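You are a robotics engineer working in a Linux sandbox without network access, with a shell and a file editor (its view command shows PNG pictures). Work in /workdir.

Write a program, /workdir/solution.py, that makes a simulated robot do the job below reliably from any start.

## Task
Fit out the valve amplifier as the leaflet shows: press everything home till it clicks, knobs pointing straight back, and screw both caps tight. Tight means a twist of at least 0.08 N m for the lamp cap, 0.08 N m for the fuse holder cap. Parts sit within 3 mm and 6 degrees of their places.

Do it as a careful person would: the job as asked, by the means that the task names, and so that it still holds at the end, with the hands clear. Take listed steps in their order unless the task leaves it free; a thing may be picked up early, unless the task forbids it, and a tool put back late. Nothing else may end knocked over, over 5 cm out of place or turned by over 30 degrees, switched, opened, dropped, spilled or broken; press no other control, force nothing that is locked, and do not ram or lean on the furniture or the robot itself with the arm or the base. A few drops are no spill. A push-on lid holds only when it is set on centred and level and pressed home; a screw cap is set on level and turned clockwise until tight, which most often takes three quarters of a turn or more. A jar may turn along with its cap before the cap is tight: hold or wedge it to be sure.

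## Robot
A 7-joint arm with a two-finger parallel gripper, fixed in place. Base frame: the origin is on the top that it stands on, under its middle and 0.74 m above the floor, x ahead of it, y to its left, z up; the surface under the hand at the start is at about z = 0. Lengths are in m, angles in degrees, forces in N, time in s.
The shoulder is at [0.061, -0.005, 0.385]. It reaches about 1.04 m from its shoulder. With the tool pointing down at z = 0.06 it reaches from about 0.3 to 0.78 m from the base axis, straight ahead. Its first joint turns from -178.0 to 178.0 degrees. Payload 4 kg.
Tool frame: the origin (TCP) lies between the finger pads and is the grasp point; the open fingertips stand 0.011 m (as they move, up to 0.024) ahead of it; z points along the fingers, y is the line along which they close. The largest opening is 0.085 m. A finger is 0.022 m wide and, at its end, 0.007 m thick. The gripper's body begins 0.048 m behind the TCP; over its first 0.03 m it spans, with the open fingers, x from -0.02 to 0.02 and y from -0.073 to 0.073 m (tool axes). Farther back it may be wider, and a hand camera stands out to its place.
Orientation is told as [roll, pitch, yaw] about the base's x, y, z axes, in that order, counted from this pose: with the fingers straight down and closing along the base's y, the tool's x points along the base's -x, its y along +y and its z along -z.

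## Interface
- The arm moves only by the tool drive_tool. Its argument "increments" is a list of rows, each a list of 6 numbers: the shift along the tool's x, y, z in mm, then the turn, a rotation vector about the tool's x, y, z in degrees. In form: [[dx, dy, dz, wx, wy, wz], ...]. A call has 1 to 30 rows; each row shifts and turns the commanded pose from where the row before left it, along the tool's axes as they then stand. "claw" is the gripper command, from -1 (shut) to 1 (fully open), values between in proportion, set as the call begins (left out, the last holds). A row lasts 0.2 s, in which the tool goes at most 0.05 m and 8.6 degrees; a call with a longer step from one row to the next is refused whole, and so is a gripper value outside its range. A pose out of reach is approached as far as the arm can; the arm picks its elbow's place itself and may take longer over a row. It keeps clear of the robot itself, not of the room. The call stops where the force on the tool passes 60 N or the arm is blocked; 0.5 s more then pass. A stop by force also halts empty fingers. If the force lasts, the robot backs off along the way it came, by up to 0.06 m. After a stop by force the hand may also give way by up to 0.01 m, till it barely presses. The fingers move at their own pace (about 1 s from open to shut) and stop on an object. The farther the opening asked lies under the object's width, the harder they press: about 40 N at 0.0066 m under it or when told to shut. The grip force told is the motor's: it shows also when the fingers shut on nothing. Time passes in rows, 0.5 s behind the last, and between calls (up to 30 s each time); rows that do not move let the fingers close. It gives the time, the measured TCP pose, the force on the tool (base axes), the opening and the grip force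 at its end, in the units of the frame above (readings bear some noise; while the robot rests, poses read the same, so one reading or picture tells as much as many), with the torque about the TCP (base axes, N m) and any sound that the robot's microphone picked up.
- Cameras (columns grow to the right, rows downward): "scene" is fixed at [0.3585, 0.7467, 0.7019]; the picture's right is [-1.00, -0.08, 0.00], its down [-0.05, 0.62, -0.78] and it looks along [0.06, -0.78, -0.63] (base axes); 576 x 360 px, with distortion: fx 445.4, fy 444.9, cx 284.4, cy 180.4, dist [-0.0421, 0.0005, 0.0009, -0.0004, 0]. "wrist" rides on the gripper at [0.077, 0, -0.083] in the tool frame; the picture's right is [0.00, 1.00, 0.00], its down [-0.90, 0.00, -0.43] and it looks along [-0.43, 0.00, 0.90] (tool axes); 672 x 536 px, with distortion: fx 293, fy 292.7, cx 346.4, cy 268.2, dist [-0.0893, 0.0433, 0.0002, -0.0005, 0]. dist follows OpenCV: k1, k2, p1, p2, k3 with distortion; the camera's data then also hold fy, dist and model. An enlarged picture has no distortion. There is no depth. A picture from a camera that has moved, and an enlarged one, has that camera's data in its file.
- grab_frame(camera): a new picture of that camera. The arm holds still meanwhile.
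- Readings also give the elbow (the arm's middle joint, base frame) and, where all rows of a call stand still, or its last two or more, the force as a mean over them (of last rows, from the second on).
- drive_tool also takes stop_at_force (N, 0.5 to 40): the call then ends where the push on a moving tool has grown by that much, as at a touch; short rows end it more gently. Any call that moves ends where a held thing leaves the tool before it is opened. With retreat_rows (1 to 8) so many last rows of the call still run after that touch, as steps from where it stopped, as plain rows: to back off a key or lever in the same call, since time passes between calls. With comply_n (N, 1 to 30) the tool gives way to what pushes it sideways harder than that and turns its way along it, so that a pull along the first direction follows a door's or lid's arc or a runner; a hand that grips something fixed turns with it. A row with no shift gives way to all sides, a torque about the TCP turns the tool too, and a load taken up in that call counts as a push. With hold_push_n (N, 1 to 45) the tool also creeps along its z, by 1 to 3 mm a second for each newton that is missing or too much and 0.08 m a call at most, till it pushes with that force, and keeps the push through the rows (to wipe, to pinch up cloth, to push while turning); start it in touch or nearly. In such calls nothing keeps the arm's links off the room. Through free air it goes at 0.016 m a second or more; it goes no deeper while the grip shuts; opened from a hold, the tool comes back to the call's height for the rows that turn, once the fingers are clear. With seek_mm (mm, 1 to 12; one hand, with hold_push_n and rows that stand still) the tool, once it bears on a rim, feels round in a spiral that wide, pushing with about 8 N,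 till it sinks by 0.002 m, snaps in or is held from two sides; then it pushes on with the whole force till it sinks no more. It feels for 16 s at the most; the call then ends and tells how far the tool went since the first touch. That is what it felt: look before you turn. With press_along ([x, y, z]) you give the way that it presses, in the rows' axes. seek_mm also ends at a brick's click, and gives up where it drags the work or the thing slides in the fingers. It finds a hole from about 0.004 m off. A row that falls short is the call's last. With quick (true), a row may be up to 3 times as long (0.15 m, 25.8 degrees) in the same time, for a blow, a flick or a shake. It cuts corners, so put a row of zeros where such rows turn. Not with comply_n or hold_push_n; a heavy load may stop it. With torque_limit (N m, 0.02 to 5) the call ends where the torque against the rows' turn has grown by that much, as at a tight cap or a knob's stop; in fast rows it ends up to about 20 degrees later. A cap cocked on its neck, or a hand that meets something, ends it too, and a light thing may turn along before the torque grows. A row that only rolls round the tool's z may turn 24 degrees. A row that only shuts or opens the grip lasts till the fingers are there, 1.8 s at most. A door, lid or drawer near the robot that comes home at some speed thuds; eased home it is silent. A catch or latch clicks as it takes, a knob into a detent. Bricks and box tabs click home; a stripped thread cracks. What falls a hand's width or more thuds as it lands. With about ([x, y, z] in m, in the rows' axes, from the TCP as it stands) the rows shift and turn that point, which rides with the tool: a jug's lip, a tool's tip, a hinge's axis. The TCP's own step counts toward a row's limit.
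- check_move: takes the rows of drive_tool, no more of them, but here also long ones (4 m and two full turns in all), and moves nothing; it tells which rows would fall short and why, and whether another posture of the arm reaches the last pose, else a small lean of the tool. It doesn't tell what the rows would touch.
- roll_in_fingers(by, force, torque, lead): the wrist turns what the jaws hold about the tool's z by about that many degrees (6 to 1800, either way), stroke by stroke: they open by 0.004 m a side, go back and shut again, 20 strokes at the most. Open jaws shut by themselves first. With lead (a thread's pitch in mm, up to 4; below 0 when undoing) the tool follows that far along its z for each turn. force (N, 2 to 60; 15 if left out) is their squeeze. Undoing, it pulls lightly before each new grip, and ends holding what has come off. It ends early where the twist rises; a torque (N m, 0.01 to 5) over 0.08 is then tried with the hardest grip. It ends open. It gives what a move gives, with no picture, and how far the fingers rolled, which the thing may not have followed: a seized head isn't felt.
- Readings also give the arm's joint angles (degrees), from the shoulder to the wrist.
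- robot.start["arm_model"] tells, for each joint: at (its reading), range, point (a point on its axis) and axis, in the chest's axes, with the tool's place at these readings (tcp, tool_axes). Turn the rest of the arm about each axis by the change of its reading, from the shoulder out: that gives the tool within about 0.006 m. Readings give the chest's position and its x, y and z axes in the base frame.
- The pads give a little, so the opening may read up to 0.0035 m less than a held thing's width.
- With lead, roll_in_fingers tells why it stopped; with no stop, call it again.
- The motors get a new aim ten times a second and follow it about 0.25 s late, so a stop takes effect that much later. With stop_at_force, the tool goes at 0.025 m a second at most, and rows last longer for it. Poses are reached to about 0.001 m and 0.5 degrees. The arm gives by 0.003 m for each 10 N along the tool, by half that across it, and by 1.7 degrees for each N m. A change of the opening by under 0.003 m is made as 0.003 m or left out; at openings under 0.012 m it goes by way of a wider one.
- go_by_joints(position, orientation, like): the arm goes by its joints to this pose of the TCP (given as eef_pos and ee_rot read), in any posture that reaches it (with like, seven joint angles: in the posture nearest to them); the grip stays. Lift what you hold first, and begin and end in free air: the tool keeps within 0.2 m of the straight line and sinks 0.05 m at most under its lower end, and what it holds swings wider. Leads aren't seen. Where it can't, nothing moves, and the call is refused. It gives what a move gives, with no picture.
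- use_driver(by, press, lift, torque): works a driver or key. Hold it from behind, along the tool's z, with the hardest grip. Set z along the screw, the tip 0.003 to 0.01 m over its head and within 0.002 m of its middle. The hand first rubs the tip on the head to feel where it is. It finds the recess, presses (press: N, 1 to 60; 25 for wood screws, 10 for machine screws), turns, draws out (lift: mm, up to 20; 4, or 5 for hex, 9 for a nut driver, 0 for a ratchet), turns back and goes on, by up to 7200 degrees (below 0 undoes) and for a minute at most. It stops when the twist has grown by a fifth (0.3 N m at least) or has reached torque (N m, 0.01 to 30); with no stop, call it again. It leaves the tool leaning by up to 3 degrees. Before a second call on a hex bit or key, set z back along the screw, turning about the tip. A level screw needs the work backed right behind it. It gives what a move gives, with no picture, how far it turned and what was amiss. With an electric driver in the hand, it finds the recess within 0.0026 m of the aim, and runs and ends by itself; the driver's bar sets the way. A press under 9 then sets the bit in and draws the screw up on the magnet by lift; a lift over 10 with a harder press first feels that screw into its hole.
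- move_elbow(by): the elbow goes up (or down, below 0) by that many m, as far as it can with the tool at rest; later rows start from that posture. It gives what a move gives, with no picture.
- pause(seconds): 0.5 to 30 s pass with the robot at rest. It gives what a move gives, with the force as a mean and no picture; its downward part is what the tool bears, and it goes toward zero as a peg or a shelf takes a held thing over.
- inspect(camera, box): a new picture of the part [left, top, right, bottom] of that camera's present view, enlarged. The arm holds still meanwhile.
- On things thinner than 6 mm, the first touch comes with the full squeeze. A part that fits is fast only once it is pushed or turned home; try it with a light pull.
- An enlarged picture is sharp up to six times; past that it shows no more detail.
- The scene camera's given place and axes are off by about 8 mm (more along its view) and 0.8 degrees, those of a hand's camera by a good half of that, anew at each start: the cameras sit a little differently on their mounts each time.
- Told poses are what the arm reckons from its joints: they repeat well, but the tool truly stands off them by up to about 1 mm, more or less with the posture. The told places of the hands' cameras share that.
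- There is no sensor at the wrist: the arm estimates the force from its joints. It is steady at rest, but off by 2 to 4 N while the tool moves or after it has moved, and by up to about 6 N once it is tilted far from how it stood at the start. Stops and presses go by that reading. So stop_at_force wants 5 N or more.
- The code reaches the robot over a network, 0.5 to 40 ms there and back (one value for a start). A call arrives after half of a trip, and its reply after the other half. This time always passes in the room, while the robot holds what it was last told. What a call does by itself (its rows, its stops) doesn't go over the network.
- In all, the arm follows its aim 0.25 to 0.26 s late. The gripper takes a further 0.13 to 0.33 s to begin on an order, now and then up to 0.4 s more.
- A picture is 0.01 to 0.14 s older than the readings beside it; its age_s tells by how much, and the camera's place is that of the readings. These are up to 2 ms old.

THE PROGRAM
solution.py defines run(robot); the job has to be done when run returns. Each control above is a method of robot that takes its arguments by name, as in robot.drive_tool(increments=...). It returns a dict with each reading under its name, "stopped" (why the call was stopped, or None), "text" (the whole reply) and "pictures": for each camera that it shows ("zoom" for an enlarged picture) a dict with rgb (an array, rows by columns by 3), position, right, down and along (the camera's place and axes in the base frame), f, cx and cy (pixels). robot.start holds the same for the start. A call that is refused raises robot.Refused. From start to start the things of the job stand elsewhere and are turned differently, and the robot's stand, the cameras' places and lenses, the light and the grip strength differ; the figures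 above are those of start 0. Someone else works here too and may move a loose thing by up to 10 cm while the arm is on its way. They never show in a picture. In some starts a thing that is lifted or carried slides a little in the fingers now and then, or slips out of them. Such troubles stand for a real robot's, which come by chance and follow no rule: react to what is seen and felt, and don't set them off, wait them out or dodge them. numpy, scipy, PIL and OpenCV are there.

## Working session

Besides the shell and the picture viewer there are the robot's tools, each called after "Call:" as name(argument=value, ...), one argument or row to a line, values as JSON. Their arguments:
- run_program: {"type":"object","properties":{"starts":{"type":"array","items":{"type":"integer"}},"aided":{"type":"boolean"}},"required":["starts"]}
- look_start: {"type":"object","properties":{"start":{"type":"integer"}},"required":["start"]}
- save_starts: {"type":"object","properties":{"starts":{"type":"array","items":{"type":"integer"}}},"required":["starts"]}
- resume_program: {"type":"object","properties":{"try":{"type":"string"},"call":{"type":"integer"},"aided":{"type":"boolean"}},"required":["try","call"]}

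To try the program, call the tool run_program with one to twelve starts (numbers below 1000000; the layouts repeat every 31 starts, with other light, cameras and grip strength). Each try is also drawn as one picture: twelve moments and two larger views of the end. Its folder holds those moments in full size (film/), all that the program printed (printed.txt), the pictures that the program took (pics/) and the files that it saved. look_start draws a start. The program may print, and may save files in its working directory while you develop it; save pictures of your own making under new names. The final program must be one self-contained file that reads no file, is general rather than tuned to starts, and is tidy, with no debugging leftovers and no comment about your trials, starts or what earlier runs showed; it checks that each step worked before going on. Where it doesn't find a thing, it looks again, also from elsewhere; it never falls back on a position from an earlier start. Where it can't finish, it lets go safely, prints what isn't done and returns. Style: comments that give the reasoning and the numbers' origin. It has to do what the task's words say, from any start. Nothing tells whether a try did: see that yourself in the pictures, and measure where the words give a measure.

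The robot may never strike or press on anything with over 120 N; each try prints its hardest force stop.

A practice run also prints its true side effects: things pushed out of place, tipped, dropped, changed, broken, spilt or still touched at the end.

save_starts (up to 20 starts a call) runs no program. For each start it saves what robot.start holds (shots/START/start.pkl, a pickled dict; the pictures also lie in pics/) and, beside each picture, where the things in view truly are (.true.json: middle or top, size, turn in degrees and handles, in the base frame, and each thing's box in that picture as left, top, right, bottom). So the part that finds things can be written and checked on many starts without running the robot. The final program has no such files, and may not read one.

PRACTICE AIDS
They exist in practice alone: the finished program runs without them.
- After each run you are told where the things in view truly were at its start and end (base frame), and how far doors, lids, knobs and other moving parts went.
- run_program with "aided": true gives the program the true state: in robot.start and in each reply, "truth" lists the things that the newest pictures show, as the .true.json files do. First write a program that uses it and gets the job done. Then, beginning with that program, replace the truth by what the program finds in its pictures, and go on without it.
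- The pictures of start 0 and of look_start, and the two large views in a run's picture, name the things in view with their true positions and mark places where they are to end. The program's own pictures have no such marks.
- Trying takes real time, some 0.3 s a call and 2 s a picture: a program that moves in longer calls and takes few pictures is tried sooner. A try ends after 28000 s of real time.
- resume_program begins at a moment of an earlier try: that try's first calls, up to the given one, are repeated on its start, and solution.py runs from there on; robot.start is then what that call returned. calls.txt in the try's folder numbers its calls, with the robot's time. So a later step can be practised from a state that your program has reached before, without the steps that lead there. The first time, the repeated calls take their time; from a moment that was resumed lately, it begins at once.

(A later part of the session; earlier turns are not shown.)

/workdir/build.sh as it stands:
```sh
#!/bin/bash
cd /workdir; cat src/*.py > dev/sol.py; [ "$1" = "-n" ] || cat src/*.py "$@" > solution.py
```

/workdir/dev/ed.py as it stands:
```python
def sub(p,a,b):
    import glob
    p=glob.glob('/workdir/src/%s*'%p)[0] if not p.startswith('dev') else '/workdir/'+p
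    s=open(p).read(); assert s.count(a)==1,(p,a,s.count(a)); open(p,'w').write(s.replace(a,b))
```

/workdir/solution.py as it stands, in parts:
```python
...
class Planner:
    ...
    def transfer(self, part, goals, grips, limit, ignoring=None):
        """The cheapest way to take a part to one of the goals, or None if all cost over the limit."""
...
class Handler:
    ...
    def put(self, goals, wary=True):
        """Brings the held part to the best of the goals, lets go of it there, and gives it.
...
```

```bash
cd /workdir; cat src/80_handling.py
```

```text
# --------------------------------------------------------------------------------------
# Handling parts
# --------------------------------------------------------------------------------------

TOUCH, DRAGGING = 7.0, 6.0  # N; the force reading wanders by up to 4 N while the arm moves
# Parts slide in the fingers from about 35 N on, so harder pushes are made on their tops. These
# grow in small steps, for the hand jolts when a part snaps home.
PUSHES_IN_HAND, PUSHES_ON_TOP = (16, 26), (20, 26, 32, 38, 45)
THREAD_PITCH, THREAD_ANGLE = 0.75 * MM, 1050  # both caps get tight after about three turns
MOST_STROKES = 40
# Pads that slip on a tight cap creep off it, by up to 1 mm in 8 degrees, so the last strokes begin
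# short. They grow while the twist is in doubt, for longer ones show it better.
LAST_STROKES = 42
TIGHT = 0.16  # N m, as the mean of four strokes: the task's 0.08, and twice that mean's error


class Handler:
    """Takes parts, puts them down, presses them home and turns them."""

    def __init__(self, surveyor, planner):
        self.surveyor, self.planner = surveyor, planner
        self.mover, self.arm, self.bench = surveyor.mover, surveyor.arm, surveyor.bench
        self.width = 0.0  # of the part in the hand

    def opening(self, tool, width, part):
        """The widest opening, up to 6 mm a side, that brings the fingers no nearer to other things."""
        widths = width + 2 * np.arange(LEAST_MARGIN, 6.1 * MM, MM)
        tools = tool.shifted(np.zeros((len(widths), 3)))
        gaps = hand_gaps(self.bench.solids(part) + self.bench.clutter, tools, widths, 3 * MM, -np.inf)
        return widths[gaps > gaps[0] - 0.3 * MM].max()

    @staticmethod
    def stand_off(tool, part):
        """From a grip, the way to where the fingers are well over the part; in the pads' plane."""
        closing = tool.rot[:, 1]
        way = unit(UP - closing[2] * closing)
        top = part.pose.place(part.kind.hull)[:, 2].max()
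        return way * max(0.04, top + 0.022 - tool.place([0, 0, tip_reach(0)])[2]) / way[2]

    def approach(self, tool, way):
        """Goes to `way` off a pose of the tool, which counts as failed if the arm can't get there."""
        try:
            self.mover.travel(tool.shifted(way))
        except Trouble:
            self.planner.failed.append(tool)
            raise

    def feel_to(self, tool, way):
        """Comes along `way` to a pose that should be free, ready to stop at a touch."""
        arm = self.arm
        for short, step in ((12, 5), (5, 4), (0, 3)):  # each leg makes up the last one's error
            pose = tool.shifted(short * MM * unit(way))
            if arm.glide(pose, step * MM, stop_at_force=TOUCH) and norm(arm.tool.pos - pose.pos) > 2.5 * MM:
                arm.glide(tool.shifted(way), 0.01)
                self.planner.failed.append(tool)
                raise Trouble("the fingers met something", tool.pos)

    def sound(self, tool, part):
        """A slim part that lies there leaves the fingertips no room for the 1 mm that heights are
        off, so they feel for what it lies on. Corrects the part's height and the hand's."""
        arm, bench, hand = self.arm, self.bench, self.mover.balls()
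        drops = np.arange(0, 4.6, 0.1) * MM
        gap = drops[clearance(bench.slabs(), tool.shifted(-np.outer(drops, UP)), hand) < 0].min(initial=1)
        if gap == 1 or clearance(bench.solids(part), tool.shifted(-UP * gap)[None], hand)[0] < -0.2 * MM:
            return
        arm.glide(tool.shifted(-UP * (gap + 4 * MM)), 1.5 * MM, stop_at_force=TOUCH)
        error = np.clip(arm.tool.pos[2] + gap - tool.pos[2], -2.5 * MM, 2.5 * MM)
        resting = bench.lay_down(part.kind, part.middle, bearing(part.pose.axis))
        rise = Part(part.kind, resting).middle[2] + error - part.middle[2]
        part.pose = part.pose.shifted(UP * rise)
        # A little deeper than planned is surer, but the tips reach out by 0.4 mm as they shut.
        arm.settle(tool.shifted(UP * max(rise - MM, error - gap + 0.4 * MM)))

    def grip(self, tool, width, part):
        """Shuts the fingers on a part, and checks by their opening that they hold it."""
        opening = self.arm.width
        self.arm.open_to(width - 13 * MM)  # the full squeeze, but they cannot snap shut on losing it
        if not -3.5 * MM < self.arm.width - width < 2.5 * MM:  # the pads give by up to 3.5 mm
            self.arm.open_to(opening)
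            self.arm.glide(self.arm.tool.shifted(self.stand_off(tool, part)), 0.01)
            self.planner.failed.append(tool)
            raise Trouble(f"the fingers did not get hold of the {part.kind.name}", part.middle)

    def hover(self, transfer, opening):
        """Goes over a part and checks its place. Gives the tool's pose on it, and the way out."""
        part, before = transfer.part, transfer.part.pose
        tool = before @ transfer.grip
        way = self.stand_off(tool, part)
        self.arm.open_to(opening)
        self.approach(tool, way)
        self.surveyor.glance(part, rise=0.15, lean=0.3, swing=3)
        if norm(part.pose.pos - before.pos) > 3 * MM:
            raise Trouble(f"the {part.kind.name} has shifted")
        if not self.arm.is_at(tool.shifted(way)):
            self.approach(tool, way)
        tool = tool.turned(least_turn(before.axis, part.pose.axis), before.pos)
        return tool.shifted(part.pose.pos - before.pos), way

    def drag(self, transfer):
        """The fingertips grip better than the bench does, so the part goes along with them."""
        arm, part = self.arm, transfer.part
        tool, way = self.hover(transfer, transfer.width)
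        self.feel_to(tool.shifted(UP * MM), way)
        arm.push_down(DRAGGING, rest=6)
        rows = straight_way(arm.tool, arm.tool.shifted(transfer.drag), 0.004)
        arm.push_down(DRAGGING, list(rows), stop_at_force=15)
        arm.glide(arm.tool.shifted(way), 0.01)
        part.pose = part.pose.shifted(transfer.drag)
        self.planner.failed.append(tool)  # in case that it has stayed behind
        self.surveyor.glance(part, shift=3, swing=10)

    def pick(self, transfer):
        arm, part = self.arm, transfer.part
        tool, way = self.hover(transfer, self.opening(part.pose @ transfer.grip, transfer.width, part))
        self.feel_to(tool, way)
        if part.lying:
            self.sound(tool, part)
        self.grip(tool, transfer.width, part)
        self.bench.parts.remove(part)
        self.mover.load = self.centred(Part(part.kind, arm.tool.inverse() @ part.pose))
        self.width = transfer.width
        arm.glide(arm.tool.shifted(UP * 0.02), 0.005)
        self.check_held()

    @staticmethod
    def centred(load):
        """The pads draw a part to their middle, and square to them."""
        along = abs(load.pose.axis[1]) > 0.7
        square = load.pose.axis * ([0, 1, 0] if along else [1, 0, 1])
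        load.pose = load.pose.turned(least_turn(load.pose.axis, square), load.middle)
        load.pose = load.pose.shifted(-Y * load.middle[1])
        return load

    def check_held(self):
        if self.arm.width < self.width - 4 * MM:
            raise Dropped("the part slipped out of the fingers", self.arm.tool.pos)

    def measure_held(self):
        """Looks at how the part now sits in the fingers. Gives how far it has slid."""
        arm, load, before = self.arm, self.mover.load, self.mover.load.middle
        self.check_held()
        if abs(load.pose.axis[1]) > 0.7:  # held by its ends, which the pads hide
            return 0.0
        picture = arm.close_up(arm.tool.place(load.middle), 0.012 + load.kind.length / 2 * MM, 0.5 * MM)

        def fit(slide):
            pose = load.pose @ Pose(-UP * slide)
            height = np.clip(pose.local(UP * (tip_reach(self.width) - 5 * MM))[2], 0, load.kind.length * MM)
            return fit_held(picture, Part(load.kind, pose), height, self.bench.things())

        sighting = fit(0)
        if sighting.certainty < 0.5:  # a fit reaches 8 mm along the part, which can slide twice as far
            slid = max(fit(13 * MM), fit(-13 * MM), key=lambda s: s.certainty)
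            sighting = slid if slid.certainty > 0.5 else sighting
        part = sighting.part if sighting.certainty > 0.3 else self.held()  # it is known to be there
        self.surveyor.read_pointer(part, [picture])
        load.pose = arm.tool.inverse() @ part.pose
        return norm(load.middle - before)

    def aim(self, tool, goal):
        """The pose nearest to this one of the tool that has the held part right at the goal."""
        load = self.mover.load
        if goal.keyed:
            return goal.pose @ load.pose.inverse()
        tool = tool.turned(least_turn((tool @ load.pose).axis, goal.pose.axis), tool.pos)
        return tool.shifted(goal.pose.pos - (tool @ load.pose).pos)

    def held(self):
        return Part(self.mover.load.kind, self.arm.tool @ self.mover.load.pose)

    def put(self, goals, wary=True):
        """Brings the held part to the best of the goals, lets go of it there, and gives it.
        Unless wary, an early touch on a free place is put down to a slide in the fingers."""
        arm = self.arm
        goal, tool = self.planner.placing(self.mover.load, self.width, goals)
        clicks = arm.clicks
        if goal.seat:
            self.insert(goal, tool)
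        elif self.set_down(goal, tool) > 5 * MM and wary:
            raise Trouble("something is in the way", goal.pose.pos)
        self.check_held()
        part = self.held()
        if goal.seat:  # it drops in as far as it goes by itself, or stays where it was pushed
            part.clicked = arm.clicks > clicks
            foot = (part.pose.pos[2] - self.bench.level) / MM
            height = goal.seat.home if part.clicked else np.clip(foot + 1, goal.seat.home, goal.seat.snug)
            upright = part.pose.turned(least_turn(part.pose.axis, UP), part.pose.pos)
            part.pose = Pose(self.bench.place(goal.seat, height).pos, upright.rot)
            part.seat = goal.seat if goal.seat.fixture is CHASSIS else None
        self.release(part)
        return part

    def put_down_here(self):
        """As a last resort, lowers the held part onto whatever is below it."""
        arm = self.arm
        arm.glide(arm.tool.shifted(UP * (self.bench.level - arm.tool.pos[2])), 0.005, stop_at_force=TOUCH)
        self.release(self.held())

    def release(self, part):
        arm, tool = self.arm, self.arm.tool
        arm.open_to(self.opening(tool, self.width, None))
        self.mover.load = None
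        self.bench.parts.append(part)
        arm.glide(tool.shifted(self.stand_off(tool, part)), 0.01)
        if part.kind is KNOB or not part.clicked:  # a click tells more than a picture does
            self.surveyor.glance(part, shift=1.5, rise=1 if part.seat else 0.15, lean=2, swing=6)

    def set_down(self, goal, tool):
        """Lowers the held part till it touches. Gives by how much that came too early."""
        arm = self.arm
        self.approach(tool, UP * 0.025)
        self.measure_held()
        tool = self.aim(tool, goal)
        if not arm.glide(tool.shifted(UP * 5 * MM), 0.005, stop_at_force=TOUCH):
            arm.glide(tool.shifted(-UP * 5 * MM), 0.002, stop_at_force=TOUCH)
        return arm.tool.pos[2] - tool.pos[2]

    def refit(self, fixture):
        """Checks a fixture's place from close by, for it is loose. Gives the change in its pose."""
        bench, old, held = self.bench, self.bench.poses[fixture], self.held()
        others = bench.part_solids() + held.kind.solids(held.pose)
        pose, support = fit_fixture([self.arm.picture()], fixture, old, others, 1.5)
        if support < 0.9 * FIXTURE_SEEN:  # the hand hides some of it
            raise Trouble(f"the {fixture.name} is not where it was", self.arm.tool.pos)
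        bench.move(fixture, pose)
        return pose @ old.inverse()

    def insert(self, goal, tool):
        """Lowers the held part into or onto a seat, and pushes it home if it has a click."""
        arm, seat = self.arm, goal.seat
        depth, slim = (goal.pose.pos[2] - self.bench.level) / MM, seat.kind in SLIM

        def aimed(height):
            return self.aim(tool, goal).shifted(UP * (height - depth) * MM)

        def foot():
            return (self.held().pose.pos[2] - self.bench.level) / MM

        def is_in():
            aside = norm((self.held().pose.pos - goal.pose.pos)[:2]) / MM
            needed = seat.mouth - seat.kind.length / 6 if slim else min(seat.snug + 2, seat.mouth - 1)
            return (foot() < needed and aside < 4.5
                    and angle_between(self.held().pose.axis, UP) < 12)

        def push_home():
            """Tells whether it is safe to let go: a valve that stays up may be on the socket's rim."""
            if goal.keyed:
                self.true_pointer(seat)
            return (depth > seat.snug - 0.1
                    or self.push_till_click(PUSHES_IN_HAND, lambda: foot() < seat.home - 2)
                    or foot() < seat.mouth - 5)

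        self.approach(tool, UP * (seat.mouth + 14 - depth) * MM)
        if self.measure_held() > 7 * MM:  # the fingers may no longer have room at the seat
            raise Trouble(f"the {seat.kind.name} has slid in the fingers")
        if seat.fixture is CHASSIS:
            goal = Goal(self.refit(CHASSIS) @ goal.pose, seat=seat)
        # Feeling for the hole would swivel a slim part in the fingers. That is rather set down anew,
        # each time shifted along the pads, the one way in which its place is unsure.
        along_pads = unit(np.cross(tool.rot[:, 1], UP))
        for count, shift in enumerate((0, 0, 1.7, -1.7, 3.4, -3.4) if slim else (0, 0, 0), 1):
            for over in (8, 3):
                arm.glide(aimed(seat.mouth + over).shifted(shift * MM * along_pads), 0.004)
            down = aimed(max(depth, seat.snug) - 0.5).shifted(shift * MM * along_pads)
            arm.glide(down, 0.003, stop_at_force=TOUCH)
            if not is_in() and not slim:
                arm.push_down(10, rest=2, seek_mm=3)
            if is_in() and slim:  # the hand also sinks if the part gives way in the fingers
                self.measure_held()
            if is_in() and (push_home() or count == 3):  # by then it is rather a stiff fit
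                return
            arm.glide(arm.tool.shifted(UP * (seat.mouth + 12 - foot()) * MM), 0.005)
            self.measure_held()
        raise Trouble(f"the {seat.kind.name} does not go in")

    def true_pointer(self, seat):
        """A knob that has clicked home no longer turns, so it is trued while loose on its shaft."""
        arm, snug = self.arm, self.bench.place(seat, seat.snug)
        for _ in range(3):
            picture = arm.close_up(snug.place([0, 0, 0.01]), 0.02, 0.5 * MM)
            knob = fit_part([picture], KNOB, snug, [], shift=0.7, rise=1, lean=1.5).part
            seen = along_pointer(picture, knob.pose)
            error = wrap(snug.yaw - seen.yaw) if seen else 0.0
            if abs(error) < 1.2:
                break
            arm.glide(arm.tool.turned(about(UP, np.clip(error, -15, 15)), snug.pos))
        self.mover.load.pose = arm.tool.inverse() @ snug

    def push_till_click(self, forces, too_deep):
        arm, clicks = self.arm, self.arm.clicks
        for force in forces:
            arm.push_down(force, rest=4)
            if arm.clicks > clicks or too_deep():
                break
        arm.push_down(3, rest=3)  # the arm is springy: ease off before letting go
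        return arm.clicks > clicks

    def press_on_top(self, part):
        """Presses a seated part home with the shut fingertips."""
        arm = self.arm
        tilt, spin = grid([0, 8, -8, 15, -15, 22, -22, 30, -30, 37, -37], SPINS)
        # On a flat top, a leaning fingertip bears with its lower edge; that goes over the middle.
        aside = 9 * MM * np.sign(tilt) * (part.kind.radii[-1] > 5)
        tools = (Pose(part.top, about(UP, spin) @ POINTING_DOWN @ about(Y, tilt))
                 @ Pose(np.outer(aside, X) - UP * tip_reach(0)))
        cost = self.planner.rate(tools, 0.0, part) + 4 * tilt_cost(tilt)
        if not np.isfinite(cost.min()):
            raise Trouble(f"the fingers cannot reach the top of the {part.kind.name}")
        tool = tools[cost.argmin()]
        arm.open_to(0)
        self.approach(tool, UP * 0.03)
        self.feel_to(tool.shifted(UP * 4 * MM), UP * 0.026)
        sunk = tool.pos[2] - (part.seat.snug - part.seat.home + 3) * MM
        arm.glide(tool.shifted(-UP * 4 * MM), 0.002, stop_at_force=TOUCH)
        part.clicked = self.push_till_click(PUSHES_ON_TOP, lambda: arm.tool.pos[2] < sunk)
        arm.glide(tool.shifted(UP * 0.045), 0.01)

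    def screw_tight(self, part):
        """Screws a cap on, stroke by stroke, till the fingers slip on it.

        The tool leans where it must, so each stroke swings it about the cap's axis. The torque
        reading is off by 0.1 N m or so after a move, but steady at rest, so the twist on the cap is
        what it loses when the fingers open. Slipping pads give 0.2 to 0.4 N m."""
        arm, axis = self.arm, self.bench.place(part.seat, 0).pos
        start, width, sweep = self.planner.stroke(part, 105)
        way = self.stand_off(start, part)
        opening = min(self.opening(start.turned(about(UP, -sweep * share), axis), width, part)
                      for share in (0, 0.5, 1))
        arm.open_to(opening)
        self.approach(start, way)
        self.feel_to(start, way)
        twists = []

        def swung(tool, first, last):
            angles = np.linspace(first, last, int(np.ceil(abs(last - first) / 7)) + 1)[1:]
            return [tool.turned(about(UP, -angle), axis) for angle in angles]

        def torque():
            return arm.reading["ft_torque"][2] + np.cross(arm.tool.pos - axis, arm.reading["ft_force"])[2]

        for count in range(MOST_STROKES):
            angle = min(sweep, max(THREAD_ANGLE - part.turned, LAST_STROKES + 7 * len(twists)))
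            part.turned += angle
            self.grip(start, width, part)
            if count:
                arm.follow(swung(start, 0, angle))
            else:  # pressed down at first, so that the thread takes
                arm.push_down(6, swung(arm.tool, 0, angle))
                arm.push_down(2, rest=2)
            gripping = torque()
            arm.open_to(opening)
            if part.turned > THREAD_ANGLE:  # any earlier, a twist is a chance reading
                twists.append(gripping - torque())
            else:
                start = start.shifted(-UP * THREAD_PITCH * angle / 360)
            if tight := len(twists) >= 4 and np.mean(twists[-4:]) > TIGHT:
                break
            arm.follow(swung(start, angle, 0))
            arm.settle(start, 0.6 * MM)
        arm.glide(arm.tool.shifted(way), 0.01)
        return tight
```

```bash
cd /workdir; cat src/90_job.py
```

```text
# --------------------------------------------------------------------------------------
# The job
# --------------------------------------------------------------------------------------

POINTER_WITHIN = 5.0  # degrees: the task's 6, less the error of measuring


class Job:
    MOST_MOVES = 24  # for one seat, retries included

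    def __init__(self, robot):
        self.arm, self.bench = Arm(robot), Bench()
        self.mover, self.planner = Mover(self.arm, self.bench), Planner(self.bench)
        self.surveyor = Surveyor(self.mover)
        self.handler = Handler(self.surveyor, self.planner)
        self.plans = []  # functions that give the goals for the part in the hand, try by try
        self.done = []

    def run(self):
        self.surveyor.find_chassis()
        self.surveyor.search()
        for seat in SEATS:
            self.fill(seat)
            self.done.append(seat)

    def fill(self, seat):
        """Makes one move after another till the seat's part is in it and fast."""
        trouble, self.planner.failed, self.planner.detours = None, [], 0
        for _ in range(self.MOST_MOVES):
            try:
                if trouble:
                    last, trouble = trouble, None
                    self.recover(last, seat)
                elif self.mover.load:
                    self.unload()
                elif part := self.bench.occupant(seat):
                    if self.fasten(part):
                        return
                else:
                    self.fetch(seat)
            except Trouble as error:
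                print(f"{seat.kind.name}: {error}")
                trouble = error
                if isinstance(error, Dropped):
                    self.mover.load = None
        raise Hopeless(f"gave up on the {seat.kind.name}")

    def recover(self, trouble, seat):
        if not self.mover.load and self.arm.width < 0.06:
            self.mover.rise()
            self.arm.open_to(FULLY_OPEN)
        if self.mover.load:
            self.handler.measure_held()
        if trouble.place is None:
            return
        at_seat = norm((trouble.place - self.bench.place(seat, 0).pos)[:2]) < 0.07
        if at_seat and self.surveyor.missing()[seat.kind] and not self.bench.occupant(seat):
            self.mover.rise()
            self.surveyor.check_seat(seat)
            if self.bench.occupant(seat):
                return
        self.surveyor.search(trouble.place, seat.kind)

    def fetch(self, seat):
        for side in (45, 0, 22):  # each search looks from other sides
            if not self.bench.loose(seat.kind):
                self.surveyor.search(needed=seat.kind, side=side)
        if not self.bench.loose(seat.kind):
            raise Hopeless(f"no {seat.kind.name} is to be seen")
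        planner = self.planner
        transfer = planner.choose(seat)
        if not transfer:
            place = self.bench.loose(seat.kind)[0].middle
            raise Trouble(f"the fingers cannot get at the {seat.kind.name}", place)
        if transfer.goals:
            self.handler.pick(transfer)
            self.plans = [lambda: transfer.goals]
            if transfer.goals[0].seat is seat:  # a second try, wherever the chassis may be by then
                self.plans.append(lambda: planner.seat_goals(seat))
            else:
                planner.detours += 1
        else:
            self.handler.drag(transfer)

    def unload(self):
        """Puts the held part where it was meant to go. If that has failed, the part may have been
        misjudged, so it is put down anywhere and examined afresh."""
        if self.plans:
            self.handler.put(self.plans.pop(0)())
        else:
            held = self.handler.held()
            goals = self.planner.standing_goals(held) + self.planner.lying_goals(held)
            part = self.handler.put(goals, wary=False)
            self.bench.parts.remove(part)
            self.surveyor.examine(part)

    def fasten(self, part):
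        """Does the next thing that a seated part needs; tells whether it needs no more."""
        seat, handler = part.seat, self.handler
        if seat.kind is KNOB and abs(wrap(self.bench.place(seat, 0).yaw - part.pose.yaw)) > POINTER_WITHIN:
            part.seat, part.clicked = None, False  # it counts as loose again, so it is put on anew
            return False
        if seat.kind in CAPS:
            if not handler.screw_tight(part):
                raise Trouble("the cap does not get tight")
        elif seat.snug > seat.home and not part.clicked:
            handler.press_on_top(part)
            if not part.clicked:  # likewise
                part.seat = None
                raise Trouble(f"the {seat.kind.name} does not click", part.middle)
        else:
            return True
        part.pose = Pose(self.bench.place(seat, seat.home).pos, part.pose.rot)
        if seat.kind is KNOB or not part.clicked:
            self.surveyor.glance(part, shift=0.5, rise=1)
        return seat.kind in CAPS

    def finish(self):
        """Leaves nothing in the hand, and the hand well clear."""
        self.plans = []
        for step in (self.unload, self.handler.put_down_here):
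            if self.mover.load:
                with contextlib.suppress(Trouble):
                    step()
        with contextlib.suppress(Trouble):
            self.mover.rise(0.25)
        for seat in SEATS:
            if seat not in self.done:
                print(f"not done: the {seat.kind.name} at {seat.at}")


def run(robot):
    job = Job(robot)
    try:
        job.run()
    except (Trouble, Hopeless) as trouble:
        print(trouble)
    job.finish()
```

```bash
cd /workdir; cat src/65_grips.py
```

```text
# --------------------------------------------------------------------------------------
# Choosing how to hold a part
# --------------------------------------------------------------------------------------

SPINS = np.arange(0, 360, 15.0)  # of the hand about a part's axis
PAD_HALF, PAD_DEPTH = 11, 28     # mm of a finger's pad that are used
LEAST_MARGIN = 2 * MM            # between a part and each open finger
LEAST_GAP = 0.8 * MM             # between the hand and anything else
AWKWARD = 20.0                   # the cost of a move that is worth avoiding; an easy one costs 1 to 5


@dataclass
class Grips:
    """Ways to hold a kind of part: the tool's pose in the part's frame before any spin about its
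    axis, the width held, and a cost that is 0 for a perfectly firm and sure grip."""
    pose: Pose
    width: np.ndarray
    cost: np.ndarray

    def __getitem__(self, index):
        return Grips(self.pose[index], self.width[index], self.cost[index])

    def tools(self, pose):
        """Tool poses (grip, spin) on a part at this pose."""
        return (pose @ Pose(rot=about(UP, SPINS)))[None] @ self.pose[:, None]

    @property
    def tilt(self):
        return angle_between(self.pose.axis, -UP)


@functools.cache
def side_grips(kind):
    """Grips across the part's width. The hand tilts about the line along which the fingers close:
    at 0 it comes over the part's top, at 90 from the side."""
    step = np.clip(kind.radius / 3.5, 1.2, 4)
    tilts = np.r_[0, np.outer((1, -1), [8, 15, 22, 30, 37, 45, 52, 60, 68, *range(75, 180, 15)]).ravel()]
    tilt, out, up = grid(tilts, step * np.arange(-6, 7),
                         np.arange(0, kind.length + 8, max(step, kind.length / 16)))
    rot, tip = POINTING_DOWN @ about(Y, tilt), np.stack([out, 0 * out, up], -1)
    # How far each point of the part's axis lies inside the pad's outline.
    heights = np.arange(0.25, kind.length, 0.5)
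    across, _, ahead = np.moveaxis((np.outer(heights, UP) - tip[:, None]) @ rot, -1, 0)
    inset = np.minimum(PAD_HALF - np.abs(across), -ahead)
    radii = kind.firm_radius_at(heights)
    half = np.sqrt(np.maximum(radii ** 2 - np.minimum(inset + 0.7, 0) ** 2, 0)).max(1)
    touching = (inset > 0.8) & (-ahead < PAD_DEPTH) & (radii > half[:, None] - 0.45)
    contact, deepest = 0.5 * touching.sum(1), np.where(touching, inset, 0).max(1)
    off_middle = np.abs((touching @ heights) / np.maximum(touching.sum(1), 1) / kind.length - 0.55)
    cost = (2.5 * np.maximum(0, 1 - contact / min(1.3 * kind.radius + 3, 16)) ** 2
            + 2 * np.maximum(0, 1 - deepest / min(kind.radius, 7)) ** 2 + 1.5 * off_middle)
    width = np.round(2 * half) * MM
    grips = Grips(Pose(tip * MM, rot) @ Pose(-np.outer(tip_reach(width), UP)), width, cost)
    grips = grips[(contact >= 2.5) & (half > kind.radius - 2.3)]  # never by the pins
    # The part's far end must not meet the knuckles.
    return grips[hand_gaps(kind.solids(Pose()), grips.pose, grips.width + 5 * MM, MM) > 0]


@functools.cache
def end_grips(kind):
    """Grips from end to end, for a part that lies too close to other things to be taken by its sides.
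    The fingers may stand off its middle and skewed to it, as long as both ends stay on the pads."""
    aside, skew, flip, spin, depth = grid((0, -2, 2, -4, 4, -6, 6), (0, -7, 7, -13, 13), (0, 180),
                                          (0, SPINS[1] / 2), (0.35, 0.6))
    off = np.abs(aside) + kind.length / 2 * np.abs(np.sin(np.radians(skew)))
    width = np.full(len(aside), kind.length * MM)
    pose = (Pose([0, 0, kind.length / 2 * MM], about(UP, spin) @ about(X, 90.0) @ about(UP, skew + flip))
            @ Pose(np.stack([aside * MM, 0 * aside, depth * kind.radius * MM - tip_reach(width)], -1)))
    cost = 30 / kind.radius - 1 + off / 6 - depth  # a slim part's round end slips off its pad
    return Grips(pose, width, cost)[(off < PAD_HALF - 2) & (width < FULLY_OPEN - 3 * MM)]


def saddles(part):
    """Tool poses at which the tips of the half-open fingers rest astride a lying part, and their
    opening. Leaning sideways by more than a little would roll the part out from under them."""
    kind = part.kind
    width = round(1.2 * kind.radius) * MM
    share, pitch, roll, flip = grid((0.35, 0.5, 0.65), (0, -15, 15), (0, -7, 7), (0, 180))
    over = (np.sqrt(kind.radius ** 2 - (width / 2 / MM) ** 2)
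            + PAD_HALF * np.abs(np.sin(np.radians(pitch)))) * MM
    crest = Pose(part.pose.place(np.outer(share, UP) * kind.length * MM),
                 about(UP, bearing(part.pose.axis) + flip) @ about(X, roll))
    tips = crest @ Pose(np.outer(over, UP), POINTING_DOWN @ about(Y, pitch))
    return tips @ Pose(-UP * tip_reach(width)), width


def hand_gaps(solids, tools, widths, enough, hopeless=0.0):
    gaps = np.zeros(len(tools))
    for width in np.unique(widths.round(3)):
        use = widths.round(3) == width
        gaps[use] = clearance(solids, tools[use], hand_balls(min(width, FULLY_OPEN)), enough, hopeless)
    return gaps


def tilt_cost(tilt):
    """A hand that comes from above presses best and leaves the part straightest."""
    return (tilt / 40) ** 2


def askew(tools):
    """How far from level the line is along which the fingers close."""
    return np.abs(angle_between(tools.rot[..., 1], UP) - 90)


@dataclass
class Goal:
    """Where to let go of a part."""
    pose: Pose
    cost: float = 0.0
    seat: Seat = None  # the hole or shaft that it goes into or onto, if any

    @property
    def keyed(self):
        """Whether the part's turn about its own axis matters."""
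        return self.seat is not None and self.seat.kind is KNOB


@dataclass
class Transfer:
    part: Part
    grip: Pose  # the tool in the part's frame
    width: float
    goals: list
    cost: float
    drag: np.ndarray = None  # the shift, if the part is dragged instead of lifted


class Planner:
    def __init__(self, bench):
        self.bench = bench
        self.failed = []  # tool poses at which a grasp went wrong
        self.detours = 0  # moves made for the present seat that did not end there

    def rate(self, tools, widths, *without, margin=LEAST_MARGIN):
        """The cost of having the hand at these poses (any array shape), open and shut."""
        bench, shape = self.bench, tools.pos.shape[:-1]
        tools, widths = stacked([tools]), np.broadcast_to(widths, shape).ravel()
        cost = np.where(tools.axis[:, 2] < -0.3, 0.0, np.inf)  # at most 72 degrees from upright
        solids = bench.solids(*without)
        slabs = [s for s in solids if isinstance(s, Box) and s.top < tools.pos[:, 2].min() - 5 * MM]
        others = [s for s in solids if s not in slabs]

        def add(costs):
            use = np.flatnonzero(np.isfinite(cost))
            if len(use):
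                cost[use] += costs(tools[use], widths[use])

        def nearness(solids, opened, ample, weight, least=LEAST_GAP):
            def costs(tools, widths):
                gaps = hand_gaps(solids, tools, widths + opened, ample, least)
                return np.where(gaps < least, np.inf, weight * np.minimum(1 - gaps / ample, 3) ** 2)
            return costs

        add(nearness(slabs, 0, 3 * MM, 1))
        add(nearness(others, 2 * margin, 7 * MM, 3))
        for over in (0, 0.045):  # the hand comes from above
            add(lambda tools, _: posture(tools.shifted(UP * over))[1] / 2)
        add(nearness(others, 0, 2 * MM, 0))
        # Clutter is known only roughly, and rather too large, so some overlap merely costs.
        add(nearness(bench.clutter, 2 * margin, 6 * MM, 1, least=-18 * MM))
        for pose in self.failed:
            alike = (norm(tools.pos - pose.pos) < 12 * MM) & (dot(tools.rot, pose.rot).sum(-1) > 2.85)
            cost += 3 * alike
        return cost.reshape(shape)

    def placings(self, grips, goal, *without):
        """Tool poses (grip, spin) that bring a part to a goal, and their costs."""
        tools = grips.tools(goal.pose)
        return tools, (self.rate(tools, grips.width[:, None], *without) + goal.cost
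                       + tilt_cost(angle_between(tools.axis, -UP)) + (askew(tools) / 10) ** 2)

    def transfer(self, part, goals, grips, limit, ignoring=None):
        """The cheapest way to take a part to one of the goals, or None if all cost over the limit."""
        if not goals or not self.liftable(part, ignoring):
            return None
        floor = grips.cost + min(goal.cost for goal in goals)
        if all(Part(part.kind, goal.pose).upright for goal in goals):
            floor = floor + tilt_cost(grips.tilt)
        best, order, size = None, np.argsort(floor), 400 if part.lying else 60
        for first in range(0, len(order), size):
            if floor[order[first]] > limit - 0.8:
                break
            batch, least = grips[order[first:first + size]], floor[order[first:first + size]]
            picks = batch.tools(part.pose)
            pick, sound = np.full(picks.pos.shape[:2], np.inf), askew(picks) < 36
            if sound.any():
                widths = np.broadcast_to(batch.width[:, None], sound.shape)
                pick[sound] = self.rate(picks[sound], widths[sound], part, ignoring)
            overtilt = np.maximum(angle_between(picks.axis, -UP) - 40, 0)
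            pick += (askew(picks) / 20) ** 2 + tilt_cost(1.5 * overtilt)
            for goal in goals:
                use = np.flatnonzero(pick.min(1) + least < limit)
                use = use[np.argsort((pick.min(1) + least)[use])[:60]]
                if len(use):
                    place = self.placings(batch[use], goal, part, ignoring)[1]
                    total = (pick[use] + batch.cost[use, None]
                             + (place if goal.keyed else place.min(1, keepdims=True)))
                    grip, spin = np.unravel_index(total.argmin(), total.shape)
                    if total[grip, spin] < limit:
                        limit = total[grip, spin]
                        best = Transfer(part, part.pose.inverse() @ picks[use[grip], spin],
                                        batch.width[use[grip]], goals, limit)
        return best

    def liftable(self, part, ignoring):
        """Whether no other part lies over this one."""
        others = [solid for other in self.bench.parts if other not in (part, ignoring) and other.lying
                  for solid in other.kind.solids(other.pose)]
        gaps = clearance(others, part.pose.shifted(np.outer(np.arange(0, 30, 4) * MM, UP)), part.kind.balls)
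        return gaps.min() > min(gaps[0], 0) - 1.5 * MM

    def placing(self, load, width, goals):
        """The best of the goals for the part in the hand, and the tool's pose there."""
        grip = Grips(load.pose.inverse()[None], np.array([width]), np.zeros(1))
        options = []
        # Fingers that reach deeper than planned touch down first, and the part drops the rest.
        raised = [Goal(goal.pose.shifted(UP * drop * MM), goal.cost + drop ** 2 / 3)
                  for goal in goals if not goal.seat for drop in (2.5, 7, 14)]
        for goal in goals + raised:
            tools, cost = self.placings(grip, goal)
            spin = 0 if goal.keyed else cost[0].argmin()
            options.append((cost[0, spin], goal, tools[0, spin]))
        cost, goal, tool = min(options, key=lambda option: option[0], default=(np.inf, None, None))
        if not np.isfinite(cost):
            raise Trouble(f"the {load.kind.name} cannot be put there as it is held")
        return goal, tool

    def seat_goals(self, seat):
        """A part that drops into its hole by itself may be let go once a fifth of it is in."""
        heights = [seat.snug if seat.kind in CAPS else seat.home]
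        if seat.kind in SLIM:
            heights += list(np.arange(seat.home + 2, seat.mouth - seat.kind.length / 5, 2))
        return [Goal(self.bench.place(seat, z), 0.1 * (z - heights[0]), seat) for z in heights]

    def standing_goals(self, part):
        """Places to stand a part on. The more slender it is, the better a hole in its store is."""
        kind, bench = part.kind, self.bench
        holes = [seat for seat in STORES if seat.kind is kind and seat.mouth > seat.home
                 and seat.fixture in bench.poses and bench.vacant(seat)]
        return ([goal for seat in holes[:2] for goal in self.seat_goals(seat)[::2]]
                + [Goal(Pose(point), kind.length / kind.radii[0] / 5) for point in self.free_places(part)])

    def upside_down_goals(self, part):
        """Places where a part that stands on its head has more room to be turned over."""
        return [Goal(Pose(point) @ end_for_end(part.kind, Pose())) for point in self.free_places(part)]

    def lying_goals(self, part):
        """Places to lay a part on, turned so that it is easy to take and stand up afterwards."""
        poses = [self.bench.lay_down(part.kind, point, yaw)
                 for point in self.free_places(part) for yaw in range(0, 360, 30)]
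        slanting = Pose(UP * 0.6 * part.kind.length * MM, POINTING_DOWN @ about(Y, [45, -45]))
        grips = Grips(slanting @ Pose([0, 0, -0.033]), np.full(2, 2 * part.kind.radius * MM), np.zeros(2))
        goals = []
        for pose in poses:
            tools = grips.tools(pose)
            cost = self.rate(tools[askew(tools) < 5], grips.width[0], part).min()
            goals.append(Goal(pose, min(cost, 10)))
        return sorted(goals, key=lambda goal: goal.cost)[:5]

    def free_places(self, part, count=3):
        """Open, level places within easy reach, the nearest to the part first."""
        bench = self.bench
        points = np.reshape([(x * SQUARE, y * SQUARE, bench.level) for x, y in bench.bare], (-1, 3))
        room = distance_to(bench.solids(part)[1:] + bench.clutter, points + UP * 6 * MM)
        reach = norm((points - SHOULDER)[:, :2])
        # Keep a hand's breadth from where no bench was seen: that may be its edge.
        inland = (norm(points[:, None] - points) < 2.2 * SQUARE).sum(1) >= 11
        cost = norm(points - part.middle) + 4 * np.maximum(0, 0.07 - room) + 2 * np.abs(reach - 0.42)
        cost[(room < 0.035) | ~inland] = np.inf
        places = []
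        while len(places) < count and np.isfinite(cost).any():
            places.append(points[cost.argmin()])
            cost[norm(points - places[-1]) < 0.05] = np.inf
        return places

    def choose(self, seat):
        """The next move toward filling a seat, or None. A part that has fallen onto the chassis
        comes first, before more is built around it."""
        bench, loose = self.bench, self.bench.loose(seat.kind)
        fallen = [part for part in loose if bench.ground(part.middle) > bench.level + 2 * RACK.top * MM]
        return (self.next_transfer(seat, fallen, 2 * AWKWARD) or self.next_transfer(seat, loose, AWKWARD)
                or self.clearing_transfer(seat.kind) or self.next_transfer(seat, loose, 2 * AWKWARD))

    def next_transfer(self, seat, parts, limit):
        """The cheapest move of one of the parts: straight to the seat, or to a place where it is
        easier to take. The latter is charged for the further moves that it needs."""
        best, parts = None, sorted(parts, key=lambda part: not part.upright)
        for part in parts:
            if part.upright or seat.kind is not KNOB:  # else its pointer cannot be seen
                best = self.transfer(part, self.seat_goals(seat), side_grips(part.kind), limit) or best
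                limit = best.cost if best else limit
        for part in parts:
            if limit > 4 and (detour := self.detour(part, limit)):
                best, limit = detour, detour.cost
        return best

    def detour(self, part, limit, ignoring=None):
        """The cheapest move to a handier place, or None. The charge grows with each such move made,
        the least for standing a part up, so that the part doesn't go round in circles."""
        best, standing, laying = None, 2.5 + (4 if part.upright else 1.5) * self.detours, 4 + 4 * self.detours
        ways = [(self.standing_goals, side_grips, standing), (self.lying_goals, side_grips, laying)]
        if part.lying:
            ways.append((self.lying_goals, end_grips, laying))
        elif not part.upright:
            ways.append((self.upside_down_goals, side_grips, laying + AWKWARD))
        for goals, grips, charge in ways:
            if limit > charge + 1:
                found = self.transfer(part, goals(part), grips(part.kind), limit - charge, ignoring)
                if found:
                    found.cost += charge
                    best, limit = found, found.cost
        return self.drag(part, limit, ignoring, laying + 5.5) or best

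    def drag(self, part, limit, ignoring, charge, ample=20 * MM):
        """The cheapest way to drag a lying part out of a tight place, or None."""
        bench, bottom = self.bench, part.middle[2] - part.kind.radius * MM
        if not part.lying or limit < charge + 1 or not self.liftable(part, ignoring):
            return None
        walls = [solid for solid in bench.solids(part, ignoring) + bench.clutter
                 if not isinstance(solid, Box) or solid.top > bottom + 2 * MM]
        shifts = heading(np.arange(0, 360, 10))[:, None] * np.arange(0, 0.13, 0.005)[:, None]
        room = clearance(walls, part.pose.shifted(shifts.reshape(-1, 3)), part.kind.balls, ample)
        room = room.reshape(shifts.shape[:2])
        # It must not be pressed against anything or go over an edge, and has to gain room.
        level = np.abs(bench.ground(part.middle + shifts) - bottom) < 3 * MM
        passable = np.minimum.accumulate(level & (room > min(room[0, 0], 0) - MM), 1)
        sideways = norm(np.cross(unit(shifts), part.pose.axis))
        costs = np.where(passable & (room > room[0, 0] + 8 * MM),
                         charge + 10 * norm(shifts) + 4 * (1 - room / ample) ** 2 + 2 * sideways ** 2, np.inf)
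        tools, width = saddles(part)
        best = None
        for k in np.argsort(costs, None)[:15]:
            shift = shifts.reshape(-1, 3)[k]
            if costs.flat[k] < limit:
                way = tools[None].shifted(np.linspace(0, 1, 6)[:, None, None] * shift)
                total = (costs.flat[k] + self.rate(way, width, part, ignoring, margin=0).max(0)
                         + tilt_cost(2 * angle_between(tools.axis, -UP)) + askew(tools) / 7)
                if total.min() < limit:
                    limit, grip = total.min(), part.pose.inverse() @ tools[total.argmin()]
                    best = Transfer(part, grip, width, [], limit, shift)
        return best

    def clearing_transfer(self, kind):
        """A move that takes away a neighbour which keeps the hand from a part of this kind."""
        loose = [part for part in self.bench.parts if not part.seat]
        for part in self.bench.loose(kind):
            for other in sorted(loose, key=lambda other: norm(other.middle - part.middle))[1:4]:
                if norm(other.middle - part.middle) < 0.1 and self.detour(part, AWKWARD - 3, other):
                    if transfer := self.detour(other, AWKWARD):
                        return transfer
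        return None

    def stroke(self, part, wanted):
        """The best grip for turning a seated part clockwise by up to `wanted` degrees at a time:
        the tool's pose at the stroke's start, the width held and the stroke's angle."""
        grips = side_grips(part.kind)
        grips = grips[(grips.tilt < 40) & (grips.cost < grips.cost.min() + 0.7)]
        grips = grips[np.argsort(grips.cost + tilt_cost(grips.tilt) / 4)[:250]]
        tools = grips.tools(part.pose)
        cost = self.rate(tools, grips.width[:, None], part) + (grips.cost + tilt_cost(grips.tilt))[:, None]
        q = posture(tools)[0]
        smooth = np.abs(q - np.roll(q, 1, 1)).max(-1) < 45  # no change of posture to the next spin
        worst, options = cost, []
        for steps in range(1, int(wanted / SPINS[1]) + 1):
            worst = np.maximum(worst, np.roll(cost, steps, 1))
            worst[~np.roll(smooth, steps - 1, 1)] = np.inf
            grip, spin = np.unravel_index(worst.argmin(), worst.shape)
            sweep = steps * SPINS[1]
            options.append((worst[grip, spin] + 4 * wanted / sweep,
                            tools[grip, spin], grips.width[grip], sweep))
        cost, *best = min(options, key=lambda option: option[0])
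        if not np.isfinite(cost):
            raise Trouble(f"the hand cannot turn the {part.kind.name}")
        return best
```

```bash
cd /workdir/dev; python3 - <<'E'
from ed import sub
sub('80','''            sighting = slid if slid.certainty > 0.5 else sighting
''','''            sighting = slid if slid.certainty > max(sighting.certainty + 0.1, 0.35) else sighting
''')
sub('90','''        self.done = []
''','''        self.stuck = False  # whether it has even failed to be put down anywhere
        self.done = []
''')
sub('90','''            self.plans = [lambda: transfer.goals]
''','''            self.plans, self.stuck = [lambda: transfer.goals], False
''')
sub('90','''            part = self.handler.put(goals, wary=False)
''','''            goals = [goal for goal in goals if not (goal.seat and self.stuck)]  # a hole is tried once
            self.stuck = True
            part = self.handler.put(goals, wary=False)
''')
E
cd ..; ./build.sh; awk 'length>110' solution.py | wc -l; python3 -m pyflakes solution.py 2>/dev/null | head; python3 -c "import solution"; grep -n "too_flat" -A4 solution.py | head -40; ls dev/*.py | wc -l; df -h . | tail -1
```

```text
0
2347:        too_flat = part.kind is KNOB and part.seat and unit(eye - part.top)[2] < 0.5
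2348:        if too_flat or in_sight(others, points, eye).mean() < 0.6:
2349-            ways = np.vstack([slanted(slant, range(0, 360, 30)) for slant in (10, 25)])
2350-            shares = np.array([in_sight(others, points, part.middle + 0.25 * way).mean() for way in ways])
2351-            self.mover.look(part.middle, 0.25, ways[shares > shares.max() - 0.1], dips=[-14])
2352-        picture = self.arm.close_up(part.middle, 0.015 + part.kind.length / 2 * MM)
74
/dev/vda        252G   19G   63G  24% /
```

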